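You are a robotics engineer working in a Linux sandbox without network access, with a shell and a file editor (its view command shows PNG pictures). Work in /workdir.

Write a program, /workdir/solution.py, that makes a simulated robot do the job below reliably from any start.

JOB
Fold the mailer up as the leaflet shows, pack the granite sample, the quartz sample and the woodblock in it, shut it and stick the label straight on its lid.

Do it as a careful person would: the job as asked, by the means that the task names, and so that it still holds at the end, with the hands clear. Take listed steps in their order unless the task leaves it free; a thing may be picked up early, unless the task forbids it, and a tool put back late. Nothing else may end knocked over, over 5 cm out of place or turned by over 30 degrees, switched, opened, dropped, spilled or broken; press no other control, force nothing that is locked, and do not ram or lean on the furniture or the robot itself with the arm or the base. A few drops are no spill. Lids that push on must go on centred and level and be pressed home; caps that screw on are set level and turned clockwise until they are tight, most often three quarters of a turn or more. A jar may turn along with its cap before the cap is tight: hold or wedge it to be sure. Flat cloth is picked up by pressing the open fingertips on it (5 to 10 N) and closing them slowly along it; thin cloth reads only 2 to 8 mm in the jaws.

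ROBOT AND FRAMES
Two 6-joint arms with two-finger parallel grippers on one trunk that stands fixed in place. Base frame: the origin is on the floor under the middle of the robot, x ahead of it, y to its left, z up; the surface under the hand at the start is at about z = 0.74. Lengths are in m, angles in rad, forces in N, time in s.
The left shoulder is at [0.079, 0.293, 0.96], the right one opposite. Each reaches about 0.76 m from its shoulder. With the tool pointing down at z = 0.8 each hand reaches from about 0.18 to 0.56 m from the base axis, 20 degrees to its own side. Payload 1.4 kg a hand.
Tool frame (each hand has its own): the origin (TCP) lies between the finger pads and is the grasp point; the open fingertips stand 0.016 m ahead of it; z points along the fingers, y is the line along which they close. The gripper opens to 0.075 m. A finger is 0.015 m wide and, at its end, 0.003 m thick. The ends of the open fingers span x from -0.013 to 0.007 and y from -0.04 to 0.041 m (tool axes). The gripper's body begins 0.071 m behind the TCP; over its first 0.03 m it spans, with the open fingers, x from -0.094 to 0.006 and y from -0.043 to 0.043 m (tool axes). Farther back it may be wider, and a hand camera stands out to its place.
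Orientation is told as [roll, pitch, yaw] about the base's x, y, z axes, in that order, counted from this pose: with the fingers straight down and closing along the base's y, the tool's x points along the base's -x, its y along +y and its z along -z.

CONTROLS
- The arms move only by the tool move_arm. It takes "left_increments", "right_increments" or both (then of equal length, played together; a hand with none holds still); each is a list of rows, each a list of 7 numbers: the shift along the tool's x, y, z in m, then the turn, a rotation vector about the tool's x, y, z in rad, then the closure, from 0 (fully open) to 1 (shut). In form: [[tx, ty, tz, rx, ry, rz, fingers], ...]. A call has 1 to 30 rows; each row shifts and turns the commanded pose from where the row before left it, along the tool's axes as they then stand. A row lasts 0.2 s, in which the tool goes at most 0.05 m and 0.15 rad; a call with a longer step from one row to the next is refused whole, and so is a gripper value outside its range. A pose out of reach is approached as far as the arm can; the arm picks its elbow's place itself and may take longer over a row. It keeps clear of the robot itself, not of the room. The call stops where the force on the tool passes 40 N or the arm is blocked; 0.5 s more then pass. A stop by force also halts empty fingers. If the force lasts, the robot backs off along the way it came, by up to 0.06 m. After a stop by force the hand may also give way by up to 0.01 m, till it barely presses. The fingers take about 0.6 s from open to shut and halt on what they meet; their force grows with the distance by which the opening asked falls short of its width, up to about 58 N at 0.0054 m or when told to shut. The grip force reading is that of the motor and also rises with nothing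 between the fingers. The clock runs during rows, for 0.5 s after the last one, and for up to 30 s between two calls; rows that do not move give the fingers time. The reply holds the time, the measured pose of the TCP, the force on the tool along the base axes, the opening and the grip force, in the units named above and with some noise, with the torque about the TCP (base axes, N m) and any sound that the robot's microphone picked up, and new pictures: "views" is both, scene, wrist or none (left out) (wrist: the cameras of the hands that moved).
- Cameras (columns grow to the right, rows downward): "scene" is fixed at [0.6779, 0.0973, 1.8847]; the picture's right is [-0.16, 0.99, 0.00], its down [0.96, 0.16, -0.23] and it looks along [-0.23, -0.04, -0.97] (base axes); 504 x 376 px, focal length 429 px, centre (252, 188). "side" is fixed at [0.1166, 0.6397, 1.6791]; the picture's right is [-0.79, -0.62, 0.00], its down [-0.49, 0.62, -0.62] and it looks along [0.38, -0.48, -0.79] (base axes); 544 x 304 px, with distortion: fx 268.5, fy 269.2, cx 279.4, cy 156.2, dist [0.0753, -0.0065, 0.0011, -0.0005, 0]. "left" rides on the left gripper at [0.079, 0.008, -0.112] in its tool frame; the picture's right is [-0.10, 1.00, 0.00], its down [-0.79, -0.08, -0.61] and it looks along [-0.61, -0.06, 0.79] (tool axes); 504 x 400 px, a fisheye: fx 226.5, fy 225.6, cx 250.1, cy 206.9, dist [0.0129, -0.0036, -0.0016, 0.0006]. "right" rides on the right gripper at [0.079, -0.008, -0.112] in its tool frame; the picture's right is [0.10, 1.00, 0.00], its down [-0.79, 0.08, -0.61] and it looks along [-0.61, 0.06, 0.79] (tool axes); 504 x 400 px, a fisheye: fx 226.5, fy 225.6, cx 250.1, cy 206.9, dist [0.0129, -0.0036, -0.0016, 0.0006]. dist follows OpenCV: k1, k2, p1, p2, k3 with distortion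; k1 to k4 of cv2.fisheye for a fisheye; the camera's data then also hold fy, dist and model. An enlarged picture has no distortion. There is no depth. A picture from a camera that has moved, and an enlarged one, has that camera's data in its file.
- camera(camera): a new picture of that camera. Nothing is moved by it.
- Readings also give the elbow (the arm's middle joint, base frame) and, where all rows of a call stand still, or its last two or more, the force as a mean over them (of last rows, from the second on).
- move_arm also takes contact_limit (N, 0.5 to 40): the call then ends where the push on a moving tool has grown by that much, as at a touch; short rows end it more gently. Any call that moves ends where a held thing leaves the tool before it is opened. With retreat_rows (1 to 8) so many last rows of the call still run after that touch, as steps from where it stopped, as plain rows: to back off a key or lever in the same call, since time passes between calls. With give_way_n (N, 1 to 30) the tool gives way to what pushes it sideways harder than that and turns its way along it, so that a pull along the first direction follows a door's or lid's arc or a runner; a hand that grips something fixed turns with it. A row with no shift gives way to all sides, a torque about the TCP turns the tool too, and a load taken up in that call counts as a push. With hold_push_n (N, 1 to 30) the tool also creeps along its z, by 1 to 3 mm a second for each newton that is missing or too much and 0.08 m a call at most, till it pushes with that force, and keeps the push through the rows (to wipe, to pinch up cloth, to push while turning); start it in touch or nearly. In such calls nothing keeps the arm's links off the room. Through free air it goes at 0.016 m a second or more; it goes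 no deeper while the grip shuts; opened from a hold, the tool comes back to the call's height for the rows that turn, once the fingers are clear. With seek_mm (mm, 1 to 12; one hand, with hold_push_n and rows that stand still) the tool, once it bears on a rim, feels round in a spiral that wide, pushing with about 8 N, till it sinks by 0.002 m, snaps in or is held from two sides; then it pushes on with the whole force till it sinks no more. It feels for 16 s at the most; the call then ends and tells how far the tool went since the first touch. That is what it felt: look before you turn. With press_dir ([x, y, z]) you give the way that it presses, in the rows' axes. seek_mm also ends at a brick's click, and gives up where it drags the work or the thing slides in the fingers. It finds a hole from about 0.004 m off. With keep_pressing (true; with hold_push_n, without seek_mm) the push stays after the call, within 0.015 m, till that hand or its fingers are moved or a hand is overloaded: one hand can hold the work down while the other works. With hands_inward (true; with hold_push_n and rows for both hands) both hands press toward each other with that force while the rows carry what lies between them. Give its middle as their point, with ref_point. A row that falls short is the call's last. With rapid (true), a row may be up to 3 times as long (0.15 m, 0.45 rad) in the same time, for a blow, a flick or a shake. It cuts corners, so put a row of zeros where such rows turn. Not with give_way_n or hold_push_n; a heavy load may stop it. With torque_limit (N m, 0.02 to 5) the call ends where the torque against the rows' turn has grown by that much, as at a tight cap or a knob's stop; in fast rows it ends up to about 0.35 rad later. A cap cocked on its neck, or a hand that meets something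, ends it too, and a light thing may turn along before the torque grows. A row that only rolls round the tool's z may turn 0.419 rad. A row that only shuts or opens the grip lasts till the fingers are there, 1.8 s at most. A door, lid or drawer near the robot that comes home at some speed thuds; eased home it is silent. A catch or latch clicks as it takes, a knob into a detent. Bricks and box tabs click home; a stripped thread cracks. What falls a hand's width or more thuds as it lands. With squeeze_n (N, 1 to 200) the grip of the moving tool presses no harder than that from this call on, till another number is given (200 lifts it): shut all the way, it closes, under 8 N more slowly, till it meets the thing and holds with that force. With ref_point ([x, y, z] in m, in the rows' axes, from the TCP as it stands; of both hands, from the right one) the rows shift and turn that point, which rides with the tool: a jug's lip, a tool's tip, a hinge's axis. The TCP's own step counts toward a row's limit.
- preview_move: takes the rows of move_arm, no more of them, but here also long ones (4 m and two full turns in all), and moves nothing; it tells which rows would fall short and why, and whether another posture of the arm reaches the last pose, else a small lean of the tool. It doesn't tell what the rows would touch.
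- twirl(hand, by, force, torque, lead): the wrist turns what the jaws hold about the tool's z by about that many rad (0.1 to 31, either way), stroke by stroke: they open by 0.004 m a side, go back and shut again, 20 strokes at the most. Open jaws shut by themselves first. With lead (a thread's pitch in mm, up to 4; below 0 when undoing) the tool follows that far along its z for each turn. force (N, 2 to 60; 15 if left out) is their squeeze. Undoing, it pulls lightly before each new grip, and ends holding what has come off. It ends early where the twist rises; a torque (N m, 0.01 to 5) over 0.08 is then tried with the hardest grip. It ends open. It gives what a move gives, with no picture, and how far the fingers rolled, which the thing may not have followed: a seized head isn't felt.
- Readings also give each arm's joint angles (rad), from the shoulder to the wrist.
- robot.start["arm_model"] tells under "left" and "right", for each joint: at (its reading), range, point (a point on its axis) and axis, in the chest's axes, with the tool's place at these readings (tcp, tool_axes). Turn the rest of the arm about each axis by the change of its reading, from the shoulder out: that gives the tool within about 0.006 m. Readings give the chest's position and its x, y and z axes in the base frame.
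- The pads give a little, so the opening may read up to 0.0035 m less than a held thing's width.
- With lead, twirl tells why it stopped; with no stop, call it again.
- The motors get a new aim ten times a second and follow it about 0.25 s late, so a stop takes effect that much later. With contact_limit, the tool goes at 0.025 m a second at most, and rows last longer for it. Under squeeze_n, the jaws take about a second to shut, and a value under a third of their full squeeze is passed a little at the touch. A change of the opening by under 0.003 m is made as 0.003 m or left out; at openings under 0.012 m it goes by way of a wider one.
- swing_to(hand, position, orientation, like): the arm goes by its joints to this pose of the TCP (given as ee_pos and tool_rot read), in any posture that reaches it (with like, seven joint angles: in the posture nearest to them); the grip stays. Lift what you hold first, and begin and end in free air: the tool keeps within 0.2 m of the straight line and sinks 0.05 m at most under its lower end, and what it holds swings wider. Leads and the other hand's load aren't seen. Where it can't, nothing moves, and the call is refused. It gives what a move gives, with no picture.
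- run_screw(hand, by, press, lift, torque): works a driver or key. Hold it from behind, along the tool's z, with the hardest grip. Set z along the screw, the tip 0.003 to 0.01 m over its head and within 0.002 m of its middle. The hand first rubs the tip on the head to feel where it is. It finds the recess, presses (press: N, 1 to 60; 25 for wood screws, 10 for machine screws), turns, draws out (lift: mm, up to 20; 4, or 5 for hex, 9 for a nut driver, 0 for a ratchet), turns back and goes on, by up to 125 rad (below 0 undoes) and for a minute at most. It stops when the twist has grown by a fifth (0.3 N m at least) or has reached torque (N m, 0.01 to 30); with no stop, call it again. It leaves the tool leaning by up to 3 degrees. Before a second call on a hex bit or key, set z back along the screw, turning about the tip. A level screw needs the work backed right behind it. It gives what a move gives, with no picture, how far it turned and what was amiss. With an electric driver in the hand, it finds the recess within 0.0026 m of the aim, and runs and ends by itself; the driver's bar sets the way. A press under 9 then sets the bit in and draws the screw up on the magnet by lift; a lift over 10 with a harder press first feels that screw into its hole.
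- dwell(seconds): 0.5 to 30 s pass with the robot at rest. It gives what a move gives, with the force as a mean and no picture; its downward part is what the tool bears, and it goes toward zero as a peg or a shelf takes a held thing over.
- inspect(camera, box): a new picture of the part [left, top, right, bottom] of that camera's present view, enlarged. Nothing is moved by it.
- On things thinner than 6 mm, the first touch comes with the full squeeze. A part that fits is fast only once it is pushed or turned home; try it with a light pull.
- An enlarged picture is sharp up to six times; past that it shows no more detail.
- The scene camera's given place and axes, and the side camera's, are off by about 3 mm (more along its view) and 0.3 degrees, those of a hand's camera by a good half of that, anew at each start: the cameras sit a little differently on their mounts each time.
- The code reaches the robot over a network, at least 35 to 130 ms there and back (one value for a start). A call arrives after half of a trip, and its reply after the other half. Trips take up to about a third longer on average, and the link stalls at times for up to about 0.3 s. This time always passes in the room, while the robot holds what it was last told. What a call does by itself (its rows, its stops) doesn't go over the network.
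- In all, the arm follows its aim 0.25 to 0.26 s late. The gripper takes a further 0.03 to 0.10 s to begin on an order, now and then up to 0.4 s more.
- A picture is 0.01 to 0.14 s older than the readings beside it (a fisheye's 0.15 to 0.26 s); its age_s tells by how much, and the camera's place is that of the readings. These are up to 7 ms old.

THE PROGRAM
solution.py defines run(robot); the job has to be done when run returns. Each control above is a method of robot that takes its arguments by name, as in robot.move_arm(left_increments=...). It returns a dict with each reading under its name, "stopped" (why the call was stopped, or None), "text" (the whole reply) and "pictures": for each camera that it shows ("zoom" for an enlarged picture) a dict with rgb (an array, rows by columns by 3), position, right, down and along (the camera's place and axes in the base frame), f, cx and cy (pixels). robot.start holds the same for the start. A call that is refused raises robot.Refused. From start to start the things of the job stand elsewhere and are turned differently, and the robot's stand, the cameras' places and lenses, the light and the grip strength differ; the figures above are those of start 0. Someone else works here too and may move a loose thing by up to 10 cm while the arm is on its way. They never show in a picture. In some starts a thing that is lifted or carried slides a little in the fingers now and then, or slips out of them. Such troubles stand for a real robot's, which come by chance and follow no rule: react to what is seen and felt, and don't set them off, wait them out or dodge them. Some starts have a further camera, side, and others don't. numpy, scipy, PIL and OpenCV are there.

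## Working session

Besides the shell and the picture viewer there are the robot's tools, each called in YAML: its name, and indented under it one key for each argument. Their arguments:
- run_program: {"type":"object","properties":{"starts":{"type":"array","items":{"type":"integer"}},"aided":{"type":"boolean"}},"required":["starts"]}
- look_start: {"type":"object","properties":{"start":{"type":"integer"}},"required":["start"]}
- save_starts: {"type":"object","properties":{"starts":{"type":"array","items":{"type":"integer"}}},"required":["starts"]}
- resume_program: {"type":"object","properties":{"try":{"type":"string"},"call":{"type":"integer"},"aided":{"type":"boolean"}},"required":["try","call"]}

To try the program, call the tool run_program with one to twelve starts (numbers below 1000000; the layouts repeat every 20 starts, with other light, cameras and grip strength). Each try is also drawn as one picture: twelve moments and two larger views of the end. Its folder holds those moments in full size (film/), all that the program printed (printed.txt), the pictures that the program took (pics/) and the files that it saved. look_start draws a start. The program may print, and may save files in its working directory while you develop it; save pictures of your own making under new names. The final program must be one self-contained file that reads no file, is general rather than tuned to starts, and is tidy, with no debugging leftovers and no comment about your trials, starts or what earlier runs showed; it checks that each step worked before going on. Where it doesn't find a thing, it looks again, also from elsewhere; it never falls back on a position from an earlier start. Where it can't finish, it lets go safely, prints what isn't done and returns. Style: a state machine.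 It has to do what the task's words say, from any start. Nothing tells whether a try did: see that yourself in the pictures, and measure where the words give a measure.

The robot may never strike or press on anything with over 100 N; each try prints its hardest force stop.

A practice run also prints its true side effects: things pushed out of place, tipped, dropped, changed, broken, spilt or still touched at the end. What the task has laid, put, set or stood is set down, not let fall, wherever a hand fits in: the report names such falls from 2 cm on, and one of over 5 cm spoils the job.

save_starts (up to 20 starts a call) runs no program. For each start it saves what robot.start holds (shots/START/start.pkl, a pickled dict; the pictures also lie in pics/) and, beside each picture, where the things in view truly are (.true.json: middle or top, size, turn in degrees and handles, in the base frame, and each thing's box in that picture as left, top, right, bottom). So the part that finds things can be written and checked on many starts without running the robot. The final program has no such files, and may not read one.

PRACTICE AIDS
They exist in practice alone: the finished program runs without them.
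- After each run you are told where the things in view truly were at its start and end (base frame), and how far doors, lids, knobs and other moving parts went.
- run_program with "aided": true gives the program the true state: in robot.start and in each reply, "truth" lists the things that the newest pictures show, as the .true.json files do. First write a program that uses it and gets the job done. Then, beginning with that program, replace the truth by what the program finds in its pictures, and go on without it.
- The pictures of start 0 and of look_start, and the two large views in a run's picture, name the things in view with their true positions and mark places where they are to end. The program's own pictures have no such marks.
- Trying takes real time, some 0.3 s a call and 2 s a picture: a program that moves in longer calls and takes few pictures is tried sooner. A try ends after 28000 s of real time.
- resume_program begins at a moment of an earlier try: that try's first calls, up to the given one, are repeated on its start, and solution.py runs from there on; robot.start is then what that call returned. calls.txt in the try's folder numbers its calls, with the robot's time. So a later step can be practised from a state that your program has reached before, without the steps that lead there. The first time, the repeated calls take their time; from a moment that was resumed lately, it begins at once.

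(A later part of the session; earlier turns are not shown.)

View /workdir/runs/056_start20/film.png

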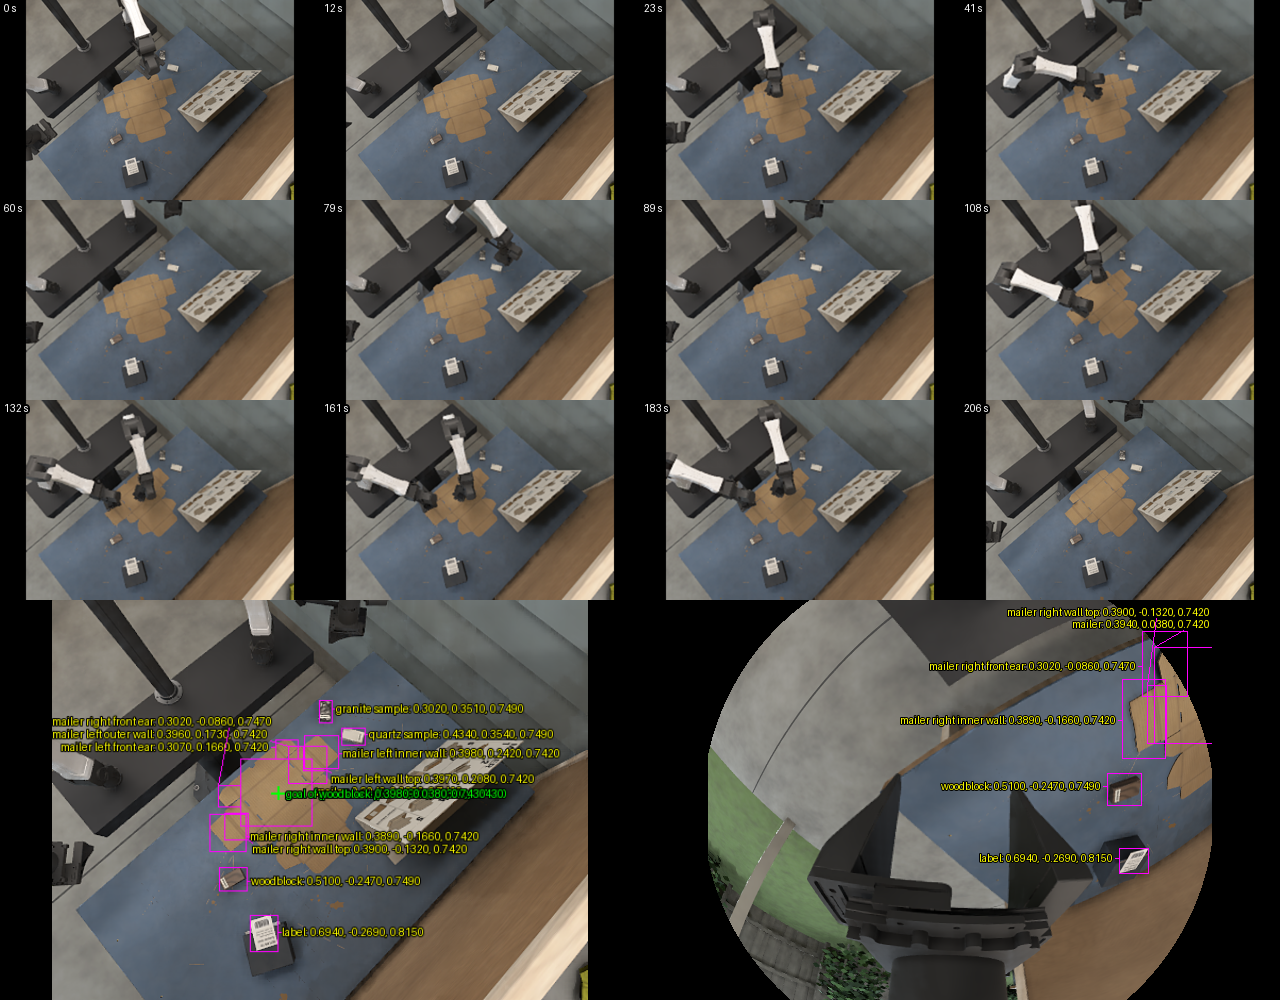

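```bash
cd /workdir && wc -l src/*.py dev.py && ls runs | tail -20
```

```text
   107 src/a_kin.py
    55 src/b_cam.py
   132 src/c_model.py
   144 src/d_track.py
   150 src/d_u_things.py
   336 src/e_rig.py
   142 src/g_work.py
   310 src/g_x_arrange.py
   292 src/h_fold.py
    51 src/i_pack.py
    99 src/j_lid.py
    99 src/k_label.py
    49 src/l_run.py
   144 dev.py
  2110 total
052_start2
052_start8
053_start12
053_start2
053_start3
053_start8
054_start2
055_start2
056_start20
056_start21
056_start22
056_start23
056_start25
056_start26
056_start27
056_start28
056_start30
056_start32
056_start36
056_start39
```

```bash
cd /workdir && cat src/h_fold.py
```

```text
class Folding(Arranging):
    """The states that make a tray of the blank."""

    def hold(self, u, v, push, pose):
        """The helper presses the floor down with its shut fingertips."""
        z = CARD + 6 * cos_sin(pose[1])[1]
        self.work(helper=land(u, v, z, push, over=self.aim_of(OTHER[self.hand])[2], tool=pose, gap=0, pad=0))
        self.note("hold")

    def pry(self, flap, inward, onward, top, pose=None, spin=0.0):
        """Lifts a flat panel's edge by the friction of an open finger's pad, far enough for a crease to keep some.

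        With `spin` the hand, held as `pose`, turns along by that share of the panel's angle."""
        reach, outside = flap.length, flap.at(0, flap.length + 11)
        way = [dict(at=(*outside[:2], 14)), dict(at=(*outside[:2], -1), pace=4), dict(push=(0, 0, -4), rows=2),
               dict(at=flap.at(0, reach + 5, 1.5), push=(0, 0, -2), rows=2),
               dict(at=flap.at(0, reach, 1.5), push=flap.push(0, 4, -2), rows=3),
               dict(push=flap.push(0, inward, -2), rows=3)]
        for a in sweep(0, top, 3)[1:]:
            way.append(dict(at=flap.at(a, reach - 6 * spin * (a / top) ** 2) - (0, 0, 1.5),
                            push=flap.push(a, inward, onward * min(1, 0.3 + a / 13))))
            if spin:
                way[-1]["tool"] = rot(EX, -math.radians(spin * a)) @ tool(*pose)
        self.work(way, rest=2)
        self.note("pried")
        self.work([dict(push=(0, 0, 0), rows=2), dict(at=flap.at(top, reach + 14), rows=2)], rest=2)

    def fold_over(self, flap, angle, poses, depth, need, last, stiff=False):
        """Takes a free edge onto the pad of an open finger, `depth` above its tip, and lays the panel over to `last`.

        The hand goes from the first of its two poses to the second; `need` is the push that the crease takes.
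        A `stiff` panel is pushed harder where it hangs back, and held down for a while."""
        def finger(a, force):
            return dict(at=flap.at(a, reach - 11, 1.5), push=flap.push(a, 0, force), tool=blend(a, (30, 90), poses), gap=26)

        reach, under = flap.length, hand_up(poses[0]) * depth
        edge, beside = flap.at(angle, reach), flap.at(0, reach + 9)
        gaps = self.arms[self.hand].aim["gap"] / MM, 26
        way = [dict(at=(*beside[:2], edge[2] + 12)), dict(at=(*beside[:2], edge[2] - under[2]), pace=6),
               dict(at=edge - under, tool=poses[0], push=flap.push(angle, 2, 0), pace=5), dict(rows=2)]
        for a in sweep(angle, max(angle, 50), 5)[1:]:
            load = need * min(1, (a - angle) / 15)
            way.append(dict(at=flap.at(a, reach) - under, push=flap.push(a, 2 + 0.6 * load, load),
                            tool=blend(a, (30, 90), poses), gap=np.interp(a, (20, 60), gaps)))
        self.work(way)
        self.note("caught")
        self.work([finger(a, 1.2 * need) for a in sweep(60, 112 if stiff else last, 9)], rest=2)
        if stiff:
            force = 1.2 * need
            for a in (112, 120, 120, 126, 126, 126, 126):
                if (self.aim_of(self.hand) - self.place_of(self.hand)) @ flap.along(a + 90) < 5:
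                    break
                force = min(force + 2.5, 12)
                self.work([dict(finger(a, force), rows=3)], [dict(push=(0, -0.4 * force, -19), rows=3)], rest=5)
                self.note("forced")
            self.work([finger(a, 7.5) for a in sweep(126, last, 8)], [dict(push=(0, 0, -19), rows=3)], rest=2)
            self.rig.wait(15)
        self.note("folded")
        way = [dict(at=flap.at(a, reach - 11, 1.5), push=(0, 0, 0), gap=np.interp(a, (80, 120), (45, 26)))
               for a in sweep(last, 70, 16)]
        self.work(way + [dict(at=(*flap.at(70, reach - 11)[:2], reach + 32))], rest=2)

    def front_overhangs(self):
        return self.mailer.at(80, -122, 0)[0] < self.edge - 0.003

    def raise_front(self, top=36, heading=106, lean=26, inward=5.5, rub=0.6):
        """The front wall is too stiff to be pried up. Its ear is not, and lets a pad slide in as far as the wall's corner."""
        ear, spot, pose = "right front ear", (10, -5), (-52, 28, -26)
        self.hand, self.in_work = "right", ("front", ear)
        if self.front_overhangs() or self.angle("front") > 25:
            return "front_wall"
        self.work([dict(at=(166, -80, 100), tool=(-18, 8, 8), pad=-1, gap=40)], [dict(at=(*spot, 100), tool=pose, gap=0, pad=0)])
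        self.work([dict(at=(166, -80, 50))], [dict(at=(*spot, 40))], rest=2)
        self.observe(self.hand)
        if self.angle("front") > 6:
            self.work([dict(at=(166, -80, 100))])
            return "front_wall"
        self.hold(*spot, 19, pose)
        for push in (4, 5):
            if self.angle(ear) < 8:
                self.pry(Flap((99.8, -80, 1.5), (1, 0, 0), 55.2), push, 0.9, top)
                self.observe(self.hand, {ear: (12, 0, 25)})
        self.require(ear, 7)
        self.work([dict(at=(160, -100, 70)), dict(at=(124, -133, 45), tool=(heading, 2, -lean), pad=1, gap=70)], rest=2)
        self.observe(self.hand, {ear: self.angle(ear)})
        self.work([dict(at=(124, -129, 14)), dict(at=(124, -129, -1), pace=4), dict(push=(0, 0, -2), rows=2), dict(push=(0, 0, -0.5))], rest=1)
        z = self.place_of(self.hand)[2]
        self.work([dict(at=(124, -118, z), push=(0, 2.5, 0), pace=3), dict(rows=2)]
                  + [dict(at=(u, -118, z + 0.5), push=(-rub * n, n, 0.35 * n), pace=4) for u, n in ((116, 3), (108, 4.2), (100, inward))], rest=2)
        self.note("zipped")
        wall, under = Flap((self.place_of(self.hand)[0], -59, 1.5), (0, -1, 0), 63), hand_up((92, 2, -lean)) * 6
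        self.work([dict(at=wall.at(a, 63) - under, push=wall.push(a, 4.5, min(3.5, a / 4)) - (2, 0, 0), rows=1 + (a < 8))
                   for a in sweep(7, 42, 5)], rest=1)
        self.note("lifted")
        self.work([dict(at=wall.at(20, 63) - under, push=(0, 0, 0), rows=4), dict(at=wall.at(20, 76) - under, rows=2),
                   dict(at=(80, -133, 40), tool=(92, 2, -19), gap=75)], self.lift_off("left", 40), rest=2)
        self.observe(self.hand, {"front": (15, 0), ear: self.angle(ear)})
        self.require("front", 5)
        return "front_wall"

    def front_wall(self):
        """The front wall is taken from below and bent well over, so that it stands by itself."""
        ear, wall, poses = "right front ear", Flap((80, -59, 1.5), (0, -1, 0), 63), [(92, 2, -19), (90, 35, -18)]
        self.hand, self.in_work = "right", ("front",)
        if self.aim_of("right")[2] > 60:
            self.work([dict(at=(80, -133, 100), tool=poses[0], pad=1, gap=75)], [dict(at=(37, 30, 100), tool=(-52, 28, -26), gap=0, pad=0)])
            self.work([dict(at=(80, -133, 40 + self.angle("front") / 2))], [dict(at=(37, 30, 40))], rest=2)
            self.observe(self.hand)
        self.hold(37, 30, 19, (-52, 28, -26))
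        depth = 15 if self.front_overhangs() else min(15, wall.at(self.angle("front"), 63)[2] - 3)
        self.fold_over(wall, self.angle("front"), poses, depth, 3.5, 148, stiff=True)
        self.observe(self.hand, {"front": (88, 55, 15), ear: (-8, 10)})
        self.work(helper=self.lift_off("left"))
        self.require("front", 72)
        return "ears"

    def ears(self):
        """Folds the two ears of one side."""
        self.hand = "right" if self.mailer.angles["right back ear"] < 65 else "left"
        self.work([dict(at=(150, -70, 100), tool=(-30, 25, 10), gap=0, pad=0)],
                  [dict(at=(-60, 25, 110), tool=(-95, 38, 0), gap=0, pad=0)], rest=2)
        self.observe(self.hand, {"front": self.angle("front")})
        self.hold(-60, 25, 18, (-95, 38, 0))
        for part, fold in (("front ear", self.front_ear), ("back ear", self.back_ear)):
            self.in_work = (f"{self.hand} {part}",)
            if self.angle(part) < 65:
                fold()
                self.require(*self.in_work, 65)
        if self.hand == "left":
            self.nudge_front()
        self.work(self.lift_off(self.hand), self.lift_off(OTHER[self.hand]))
        return "ears" if self.hand == "right" else "sides"

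    def front_ear(self):
        """The shut fingertips swing the ear round, low down so that the soft wall is hardly pushed."""
        name, wall = self.hand + " front ear", Flap((99.8, -59, 1.5), (0, -1, 0), 63)
        angle = self.mailer.angles["front"]
        flap = Flap(wall.at(angle, 17), (1, 0, 0), 55, wall.along(angle + 90))

        def finger(a, behind=3.5):
            return dict(at=flap.at(a, 42, behind), tool=blend(a, (0, 156), [(-62, 30, 24), (58, 20, 24)]))

        first = finger(0, 16)
        way = [dict(first, at=first["at"] + (0, 0, 70)), first]
        self.work(way + [dict(finger(a), push=flap.push(a, 0, 1.3)) for a in sweep(0, 156, 12)], rest=3)
        self.note("ear folded")
        way = [dict(finger(a), push=(0, 0, 0)) for a in sweep(156, 65, 24)]
        self.work(way + [dict(at=finger(65)["at"] + (10, 0, 75))], rest=2)
        self.observe(self.hand, {name: (82, 30), "front": angle})

    def nudge_front(self):
        """Folding its ears leaves the front wall leaning out; it is held upright for a while."""
        self.work([dict(at=(60, -92, 95), tool=(35, 20, 0), gap=0, pad=0), dict(at=(60, -92, 45)),
                   dict(at=(60, -70, 45), push=(0, 1.2, 0), pace=4)], rest=2)
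        self.note("nudged")
        self.rig.wait(10)
        self.work([dict(at=(60, -90, 45), push=(0, 0, 0), pace=4), dict(at=(60, -90, 90)), dict(at=(130, -70, 100))], rest=2)
        self.observe(self.hand, {"front": 86})

    def back_ear(self):
        name, flap = self.hand + " back ear", Flap((99.8, 85, 1.5), (1, 0, 0), 55.2)
        self.work([dict(at=(166, 85, 90), tool=(-15, 17, 8), pad=-1, gap=50), dict(at=(166, 85, 50))], rest=2)
        self.observe(self.hand)
        for inward in (4, 6):
            if self.angle(name) < 7:
                self.pry(flap, inward, 0.9, 42)
                self.observe(self.hand, {name: (16, 0)})
        self.require(name, 7)
        self.fold_over(flap, self.angle(name), [(0, 27, 20), (0, 27, 8)], min(15, flap.at(self.angle(name), 55)[2] - 3), 0.9, 158)
        self.observe(self.hand, {name: (84, 16)})

    def sides(self):
        """Bends one side half way up."""
        self.hand = "right" if self.mailer.angles["right outer"] < 28 else "left"
        self.in_work = outer, top = self.hand + " outer", self.hand + " top"
        flap, pose = Flap((103.3, 0, 1.5), (1, 0, 0), 131.2), (-18, 8, 8)

        def bend():
            return self.angle("top") + self.angle("inner")

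        def edge():
            return self.side_point(self.angle("outer"), bend(), 68) - flap.crease

        self.work([dict(at=(245, 0, 140), tool=pose, pad=-1, gap=70)], [dict(at=(-50, 8, 140), tool=(-35, 20, -8), gap=0, pad=0)])
        self.work([dict(at=(245, 0, 50 + edge()[2]))], rest=2)
        self.observe(self.hand)
        self.hold(-50, 8, 16, (-35, 20, -8))
        for inward in (5, 6):
            if edge()[2] < 6:
                self.pry(flap, inward, 0.75, 42, pose, 0.8)
                self.observe(self.hand, {outer: 4, top: (18, 0)})
        u, _, z = edge()
        if z < 6:
            raise Trouble(f"the {self.hand} side does not come up")
        self.fold_over(Flap(flap.crease, flap.out, math.hypot(u, z) - 1), math.degrees(math.atan2(z, u)),
                       [(0, 24, 25), (0, 24, 14)], min(15, z - 1.5), 0.7, 102 + bend() / 2)
        self.observe(self.hand, {outer: (45, 5), top: self.angle("top")})
        self.work(helper=self.lift_off(OTHER[self.hand], 140))
        self.require(outer, 28)
        return "sides" if self.hand == "right" else "to_last_place"

    @staticmethod
    def side_point(outer, bend, radius, behind=0.0, v=0.0):
        """A place on a side's inner wall, for the outer wall's angle and the bend at its top."""
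        crease = Flap((103.3, v, 1.5), (1, 0, 0), 63).at(outer, 63)
        strip = Flap(crease, (1, 0, 0), 6.9).at(outer + min(bend, 90), 6.9)
        return Flap(strip, (1, 0, 0), 61.3).at(outer + bend, radius - 6.9, behind)

    def back_wall(self):
        self.hand = "right"
        wall = Flap((99.8, 59, 1.5), (0, 1, 0), 63)

        def grip(angle, force=0.0):
            tilt, splay = np.interp(angle, (0, 85), (14, 45)), np.interp(angle, (0, 25, 60, 90), (7, 12, 12, 2))
            lean = splay * cos_sin(angle)[0] / cos_sin(tilt)[0]
            pose = splay * cos_sin(angle)[1] - lean * cos_sin(tilt)[1], tilt, lean
            return dict(at=wall.at(angle, 45, -44) - 5 * hand_up(pose) + (0.75 * splay, 0, 0), tool=pose,
                        push=wall.push(angle + 44, 0, force))

        first = grip(0)
        self.work([dict(first, at=first["at"] + (0, -20, 70), gap=34, pad=0)],
                  [dict(at=(45, -15, 130), tool=(-10, 24, -26), gap=0, pad=0)], rest=2)
        self.observe(self.hand, {"right back ear": self.mailer.angles["right back ear"]})
        self.hold(45, -15, 20, (-10, 24, -26))
        self.work([dict(first, pace=12)])
        self.work([dict(gap=0, rows=5)], rest=2, squeeze_n=2)
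        self.note("gripped")
        force, marks = 6.5, (0, 30, 55, 75, 92, 92, 92)
        for begin, end in zip(marks, marks[1:]):
            way = [grip(a, force) for a in sweep(begin, end, 5)]
            self.work(way, [dict(push=(0, -0.7 * point["push"][1], -20)) for point in way], rest=1)
            self.note("cranked")
            lag = (way[-1]["at"] - self.place_of(self.hand)) @ wall.along(end + 134)
            if end > 90 and lag < 5:
                break
            force = min(force + 0.2 * lag, 12)
        else:
            raise Trouble("the back wall does not stand up")
        self.work([dict(push=(0, 0, -9), rows=4)], [dict(push=(0, 0, -20), rows=4)], rest=2)
        self.note("pressed")
        self.mailer = self.mailer.folded({"back": 90})
        self.work(helper=[dict(push=(0, 0, 0)), dict(at=(25, -28, 70)), dict(at=(-30, -50, 140))])
        self.note("held", ("right", "left", "side"))
        return "first_side"

    def roll(self):
        """Stands a side up and rolls its inner wall in, until the tabs sit in the floor's slots."""
        outer, top, v = self.hand + " outer", self.hand + " top", -12
        self.work([dict(at=(190, v, 150), tool=(14, 28, 0), pad=1, gap=24)], rest=2)
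        self.observe(self.hand, {outer: self.mailer.angles[outer]})
        first, bend = self.mailer.angles[outer], self.mailer.angles[top] + self.mailer.angles[self.hand + " inner"]
        beside = self.side_point(first, bend, 71, 0, v)[0] + 24
        way = [dict(at=(beside, v, 150)), dict(at=(beside, v, self.side_point(first, bend, 46)[2]))]
        way += [dict(at=self.side_point(a, bend, 52, 5, v), push=(-1, 0, 0), gap=np.interp(a, (55, 85), (24, 70)))
                for a in sweep(first, 90, 8)]
        self.work(way, rest=1)
        self.note("stood")

        def finger(b):
            at, (c, s) = self.side_point(90, b, np.interp(b, (85, 135), (49, 58)), 3, v), cos_sin(b)
            return dict(at=at, gap=min(75, np.interp(b, (125, 160), (125, 112)) - at[0]), push=(-1.6 * c, 0, -1.6 * s),
                        tool=(np.interp(b, (120, 160), (14, 0)), 28, np.interp(b, (50, 85, 115, 160), (0, -9, -9, 0))))

        self.work([finger(b) for b in sweep(bend, 172, 6)] + [dict(at=(98, v, 22), pad=0, gap=22, push=(0, 0, 0), rows=3)], rest=1)
        self.note("rolled")
        clicks = self.rig.clicks
        self.work([dict(at=(99, v, 20), gap=14, push=(0, 0, -3)), dict(rows=2), dict(at=(99, v, 17), gap=8.3, push=(0, 0, -6)),
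                   dict(at=(99, v, 14), rows=3), dict(at=(99, v, 11), push=(0, 0, -13), rows=3)], rest=2)
        self.note("pinched")
        u = self.place_of(self.hand)[0]
        self.work([dict(gap=12), dict(rows=2), dict(gap=30, push=(0, 0, 0), rows=2), dict(at=(u, -20, 88))])
        self.press_on(self.hand, (u - 2.5, -14, 70), 15, (12, 32, 0))
        self.note("seated")
        if self.rig.clicks == clicks:
            raise Trouble(f"the {self.hand} side's tabs do not click home")
        self.mailer = self.mailer.folded({outer: 90, top: 85, self.hand + " inner": 95})

    def first_side(self):
        self.hand = "left"
        self.roll()
        self.work([dict(push=(0, 0, -12))], [dict(push=(0, 0, 0), rows=2)])
        self.work(helper=[dict(gap=34, rows=3), dict(at=(-99.8, -30, 150))])
        self.note("released", ("right", "side"))
        return "second_side"

    def second_side(self):
        self.hand = "right"
        self.roll()
        self.work(self.lift_off("right"), self.lift_off("left"), rest=2)
        return "pack"
```

```bash
cd /workdir && cat src/e_rig.py
```

```text
TIP = 0.016
OPEN = 0.075
STIFFNESS = np.array([88.0, 78.0, 82.0, 10.5, 10.2, 10.5])
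FLEX = np.array([0.0026, 0.0007, 0.0013, 0.007, 0.008, 0.0126])
FRICTION = np.radians([0.15, 0.4, 0.45, 0.35, 0.2, 0.15])
NO_PUSH = np.zeros(3)


class Trouble(Exception):
    """A step could not be carried out as planned."""


def cross_matrix(v):
    return np.cross(np.eye(3), v)


def hand_skin():
    """Points on the hand (tool frame, fingers shut), and which finger's opening moves each of them."""
    points = [(x, side * y, h, side) for h, back, thick in ((0, 5, 2), (12, 16, 5), (30, 33, 9), (52, 54, 19), (68, 94, 26))
              for x in np.linspace(-back, 7, 2 + back // 18) for y in (0, thick) for side in (-1, 1)]
    points += [(x, y, h, 0) for x in np.linspace(-96, 7, 6) for y in np.linspace(-43, 43, 5) for h in (80, 105)]
    points += [(30 * c - 44, 30 * s, h, 0) for c, s in map(cos_sin, range(0, 360, 45)) for h in (125, 145, 165)]
    points += [(*(18 * unit(way) + (86, 0, 137)), 0) for way in itertools.product((-1, 0, 1), repeat=3) if any(way)]
    points += [(x, 0, 137, 0) for x in (10, 30, 50)]
    points = np.array(points, float)
    return np.c_[points[:, :2] * MM, TIP - points[:, 2] * MM], points[:, 3]


SKIN, SKIN_FINGER = hand_skin()
TRUNK = Box((0, 0, 0), (0.328, 0.8, 0.09), 0.785)


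def skin_at(p, R, gap):
    return p + (SKIN + np.outer(SKIN_FINGER, EY) * gap / 2) @ R.T


class Arm:
    """One arm: how it truly stands for its readings, and what to command for a wanted pose and push.

    An aim is a dict: `at`, the place of the fingertips (of one of them with `pad` = +-1); `tool`, the tool's axes;
    `gap`, the opening; `push`, the force that the tips are to exert."""

    def __init__(self, hand, reading):
        self.hand = hand
        self.home = solve_arm(hand, np.array([0.38, 0.3 * SIDE[hand], 0.85]), DOWN)
        self.set_errors(np.zeros(15))
        self.reading, self.aim = reading, {"pad": 0, "push": NO_PUSH, "gap": reading[hand + "_width"]}
        self.let_be()
        (p, R), camera = self.commanded, Picture(reading["pictures"][hand])
        self.camera = R.T @ (camera.position - p), camera.axes @ R

    def set_errors(self, errors):
        """The joints' offsets, the camera's shift and turn on its mount, and the tool's shift at the home pose."""
        self.offsets, self.mount = errors[:6], errors[6:12]
        self.shift = errors[12:] + chain(self.hand, self.home)[2] - chain(self.hand, self.home + self.offsets)[2]

    def let_be(self):
        """Takes the present pose as the commanded one, as the robot does after a stop."""
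        self.commanded = self.read_pose
        self.aim = {**self.aim, "at": self.tip, "tool": self.pose[1], "push": NO_PUSH}
        self.drag = np.zeros(6)

    @property
    def read_pose(self):
        return np.array(self.reading[self.hand + "_ee_pos"]), from_rpy(self.reading[self.hand + "_tool_rot"])

    @property
    def angles(self):
        """The joint readings; the tool's pose tells them more steadily, except near a straight elbow."""
        read, q = np.delete(np.array(self.reading[self.hand + "_joint angles"]), 2), solve_arm(self.hand, *self.read_pose)
        return q if np.abs(q - read).max() < 0.03 else read

    @property
    def width(self):
        return self.reading[self.hand + "_width"]

    @property
    def push(self):
        return -np.array(self.reading.get(self.hand + "_mean force", self.reading[self.hand + "_wrist_force"]))

    @property
    def true_angles(self):
        points, axes, p, _ = chain(self.hand, self.angles)
        load = self.push if np.any(self.aim["push"]) else NO_PUSH
        return self.angles + self.offsets - FLEX * (np.cross(axes, p - points) @ load)

    @property
    def pose(self):
        _, _, p, R = chain(self.hand, self.true_angles)
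        return p + self.shift, R

    @property
    def tip(self):
        p, R = self.pose
        return p + R @ self.tip_offset(self.aim)

    @staticmethod
    def tip_offset(aim):
        return np.array([0, aim["pad"] * aim["gap"] / 2, TIP])

    def tcp(self, aim):
        return aim["at"] - aim["tool"] @ self.tip_offset(aim), aim["tool"]

    def joints(self, aim):
        p, R = self.tcp(aim)
        return solve_arm(self.hand, p - self.shift, R)

    def wanted(self, aim):
        """The joint angles to command for an aim, with the joints' offsets and their give under its push allowed for."""
        q = self.joints(aim)
        points, axes, _, _ = chain(self.hand, q)
        torque = np.cross(axes, aim["at"] - self.shift - points) @ aim.get("push", NO_PUSH)
        return q - self.offsets + torque * (1 / STIFFNESS + FLEX)

    def off_trunk(self, aim):
        """How far (m) the commanded hand stays from the robot's trunk, to which the robot lets nothing come near."""
        return TRUNK.distance(skin_at(*chain(self.hand, self.wanted(aim))[2:], aim["gap"])).min()

    def eased(self, aim):
        """The aim with the tool turned about its tips just so far that it stays off the joints' stops and the trunk."""
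        def room(turned):
            p, R = self.tcp(turned)
            return min(margin(self.hand, p - self.shift, R, self.offsets) - 0.04, 6 * (self.off_trunk(turned) - 0.005))

        for _ in range(40):
            if room(aim) > 0:
                break
            aim = max(({**aim, "tool": aim["tool"] @ rot(axis, turn)} for axis in np.eye(3) for turn in (-0.01, 0.01)), key=room)
        return aim

    def steps(self, way):
        """The aims of a way, one for each row. `pace` (m) and `rows` in a waypoint slow its stretch down."""
        a, out = self.aim, []
        for point in way:
            b = {key: point.get(key, a[key]) for key in a}
            a = {**a, "pad": b["pad"], "at": self.tcp(a)[0] + a["tool"] @ self.tip_offset({**a, "pad": b["pad"]})}
            b["at"] = point.get("at", a["at"])
            turn = rotvec(a["tool"].T @ b["tool"])
            if np.linalg.norm(turn) > 2:
                turn = max(turn, turn - 2 * math.pi * unit(turn), key=lambda t: margin(
                    self.hand, (self.tcp(a)[0] + self.tcp(b)[0]) / 2, a["tool"] @ from_rotvec(t / 2)))
            first, last = self.joints(a), self.joints(b)
            count = math.ceil(max(point.get("rows", 1), np.linalg.norm(b["at"] - a["at"]) / point.get("pace", 0.03),
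                                  np.linalg.norm(turn) / 0.12, np.linalg.norm(b["push"] - a["push"]) / 6,
                                  np.abs(last - first).max() / 0.14,
                                  abs(b["gap"] - a["gap"]) / 0.025) - 1e-9)
            for t in np.arange(1, count + 1) / count:
                out.append({**{key: a[key] + (b[key] - a[key]) * t for key in ("at", "gap", "push")},
                            "tool": a["tool"] @ from_rotvec(turn * t), "pad": b["pad"]})
            a = b
        return out

    def leeway(self, aim, boxes=()):
        """How far (m) the arm stays from the boxes and the trunk at this aim; ten degrees to a joint's stop count as 0.01."""
        room = margin(self.hand, *self.tcp(aim)) / 17.5
        if room <= 0:
            return room
        points, radii = self.bulk(aim)
        return min(room, self.off_trunk(aim), *((box.distance(points) - radii).min() for box in (TRUNK, *boxes)))

    def bulk(self, aim):
        """The centres and radii of balls that stand for the hand and the forearm."""
        joints = chain(self.hand, self.joints(aim))[0]
        points = np.r_[np.linspace(joints[2], joints[3], 6), joints[4:], skin_at(*self.tcp(aim), aim["gap"])]
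        return points, np.where(np.arange(len(points)) < 8, 0.045, 0)

    def commands(self, aims):
        """The poses to command for these aims, with the joints' friction allowed for."""
        out, drag = [], self.drag
        last = self.joints(self.aim)
        for aim in map(self.eased, aims):
            q = self.joints(aim)
            if q[2] < 0.1:
                raise Trouble(f"the {self.hand} hand does not reach there")
            drag = np.clip(drag + (q - last) / 0.006, -1, 1)
            wanted = self.wanted(aim) + drag * FRICTION
            out.append((chain(self.hand, np.clip(wanted, Q_LOW + 0.03, Q_HIGH - 0.03))[2:], drag, aim))
            last = q
        return out

    def place_view(self, view, q):
        """Puts a hand camera's view where it truly was at these joint readings; returns how the errors move it."""
        points, axes, p, R = chain(self.hand, q + self.offsets)
        place = p + R @ (self.camera[0] + self.mount[:3])
        view.position, view.axes = place + self.shift, self.camera[1] @ from_rotvec(self.mount[3:]).T @ R.T
        home_points, home_axes, home, _ = chain(self.hand, self.home + self.offsets)
        moves = np.cross(axes, place - points) - np.cross(home_axes, home - home_points)
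        return np.block([[moves.T, R, np.zeros((3, 3)), np.eye(3)], [axes.T, np.zeros((3, 3)), R, np.zeros((3, 3))]])


class Rig:
    """The robot's two arms and its cameras, all in the true base frame."""

    def __init__(self, robot):
        self.robot = robot
        self.arms = {hand: Arm(hand, robot.start) for hand in SIDE}
        self.scene_error = np.zeros(6)
        self.scene = None
        self.clicks = 0

    def take(self, reading):
        self.clicks += str(reading.get("heard")).count("click")
        for arm in self.arms.values():
            arm.reading = reading

    def rows_for(self, aims):
        """The robot's rows for the hands' aims: for each hand the numbers, the commanded pose, the drag and the aim."""
        rows, poses = [], {hand: self.arms[hand].commanded for hand in aims}
        for plan in zip(*(self.arms[hand].commands(a) for hand, a in aims.items())):
            plan = dict(zip(aims, plan))
            steps = {hand: (plan[hand][0][0] - p, rotvec(R.T @ plan[hand][0][1])) for hand, (p, R) in poses.items()}
            parts = 1 + int(max(max(np.linalg.norm(s) / 0.049, np.linalg.norm(t) / 0.148) for s, t in steps.values()))
            for _ in range(parts):
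                row = {}
                for hand, (shift, turn) in steps.items():
                    (p, R), (_, drag, aim) = poses[hand], plan[hand]
                    poses[hand] = p + shift / parts, R @ from_rotvec(turn / parts)
                    numbers = [*(R.T @ shift / parts), *(turn / parts), np.clip(1 - aim["gap"] / OPEN, 0, 1)]
                    row[hand] = [float(n) for n in numbers], poses[hand], drag, aim
                rows.append(row)
        return rows

    def move(self, ways, rest=0, carrying=False, **options):
        """Plays the hands' ways together, then `rest` rows that stand still. Returns False if it was stopped.

        Card that passes out of the jaws stops the robot as a lost load does; unless `carrying`, the move goes on."""
        aims = {hand: self.arms[hand].steps(way) for hand, way in ways.items()}
        count = max(map(len, aims.values())) + rest
        rows = self.rows_for({hand: a + a[-1:] * (count - len(a)) for hand, a in aims.items()})
        while rows:
            size = math.ceil(len(rows) / math.ceil(len(rows) / 30))
            chunk, rows = rows[:size], rows[size:]
            try:
                reply = self.robot.move_arm(**{h + "_increments": [r[h][0] for r in chunk] for h in chunk[0]}, **options)
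            except self.robot.Refused as refusal:
                raise Trouble(f"a move was refused: {refusal}")
            self.take(reply)
            lost = re.search(r"row (\d+).*left the tool", reply["text"])
            if lost and not carrying:
                rows = chunk[min(int(lost[1]), len(chunk) - 1):] + rows
                for arm in self.arms.values():
                    arm.commanded = arm.read_pose
                rows = self.rows_for({hand: [row[hand][3] if hand in row else arm.aim for row in rows]
                                      for hand, arm in self.arms.items()})
                continue
            for hand, (_, *state) in chunk[-1].items():
                self.arms[hand].commanded, self.arms[hand].drag, self.arms[hand].aim = state
            if reply["stopped"] or "out of reach" in reply["text"]:
                for hand in SIDE if reply["stopped"] else chunk[0]:
                    self.arms[hand].let_be()
                return False
        return True

    def go(self, ways, rest=0, **options):
        """A move that has to run to its end."""
        if not self.move(ways, rest, **options):
            raise Trouble("a move was stopped on its way")

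    def wait(self, seconds):
        self.take(self.robot.dwell(seconds=seconds))

    def snap(self, hand):
        """A picture of a hand's camera, taken with the arm at rest, and the joint readings that place it."""
        arm = self.arms[hand]
        for _ in range(3):
            (p, R), view = arm.read_pose, View(self.robot.camera(camera=hand)["pictures"][hand])
            if np.linalg.norm(p + R @ arm.camera[0] - view.position) < 0.004:
                break
            self.wait(0.6)
        return view, arm.true_angles - arm.offsets

    def look(self, hand):
        view, q = self.snap(hand)
        self.arms[hand].place_view(view, q)
        return view

    def place_scene(self, view):
        view.position = view.nominal[0] + self.scene_error[:3]
        view.axes = view.nominal[1] @ from_rotvec(self.scene_error[3:]).T
        return view

    def overview(self, around=None, half=0.3):
        """A picture of the scene camera, enlarged around a place if one is given."""
        if around is None or self.scene is None:
            view = self.scene = View(self.robot.camera(camera="scene")["pictures"]["scene"])
        else:
            height, width = self.scene.red.shape
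            size = half * self.scene.f[0] / np.linalg.norm(around - self.scene.position) * np.array([width / height, 1])
            middle = self.scene.project(around)
            box = np.clip(np.r_[middle - size, middle + size], 0, [width, height] * 2)
            view = View(self.robot.inspect(camera="scene", box=[int(b) for b in box])["pictures"]["zoom"])
        view.nominal = view.position, view.axes
        return self.place_scene(view)

    def calibrate(self, shots, scene, blank):
        """Finds the arms' and the cameras' errors from pictures of the flat blank.

        Returns the blank and how many pictures the worse of the two hands has added."""
        arm_spread = np.r_[np.radians([0.7, 0.6, 0.7, 2.8, 2.2, 2.4]), [0.0016] * 3, [0.003] * 3, [0.003] * 3]
        prior = np.diag(1 / np.r_[arm_spread, arm_spread, [0.003] * 3, [0.004] * 3, 0.03, 0.03, 0.1] ** 2)
        noise = np.diag([0.0008] * 3 + [0.003] * 3) ** 2
        x, doubt, used = np.zeros(39), np.linalg.inv(prior), []
        start = np.array([*blank.p[:2], blank.yaw])
        for searches in ([(40, 28, 18, 12, 8, 5, 3), (16, 10, 6, 4, 3)], [(24, 14, 8, 5, 3), (8, 5, 3)], [(6, 4, 3, 3)]):
            knowledge, pull, used = prior.copy(), -prior @ x, []
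            for hand, view, q in [("scene", scene, None)] + shots:
                H = np.zeros((6, 39))
                if hand == "scene":
                    self.place_scene(view)
                    H[:, 30:36] = np.eye(6)
                else:
                    first = 15 * list(SIDE).index(hand)
                    H[:, first:first + 15] = self.arms[hand].place_view(view, q)
                H[:3] -= cross_matrix(blank.p - view.position) @ H[3:]
                H = -H
                H[[0, 1, 5], [36, 37, 38]] = 1
                spread = H @ doubt @ H.T + noise
                seen, told, agreeing = max((fit_mailer(view, blank, 4 * spread, reaches=r) for r in searches),
                                           key=lambda fit: fit[2])
                miss = np.r_[seen.p - blank.p, rotvec(seen.R @ blank.R.T)]
                blur = np.linalg.inv(told + np.eye(6))
                if agreeing >= 130:
                    weight = np.linalg.inv(blur + noise) / (1 + miss @ np.linalg.solve(blur + spread, miss) / 20)
                    knowledge += H.T @ weight @ H
                    pull += H.T @ weight @ miss
                    used.append(hand)
            doubt = np.linalg.inv(knowledge)
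            x = x + doubt @ pull
            for arm, errors in zip(self.arms.values(), (x[:15], x[15:30])):
                arm.set_errors(errors)
            self.scene_error = x[30:36]
            blank = Mailer.lying(*(start + x[36:]))
        for arm in self.arms.values():
            arm.aim = {**arm.aim, "at": arm.tip, "tool": arm.pose[1]}
        return blank, min(used.count(hand) for hand in SIDE)
```

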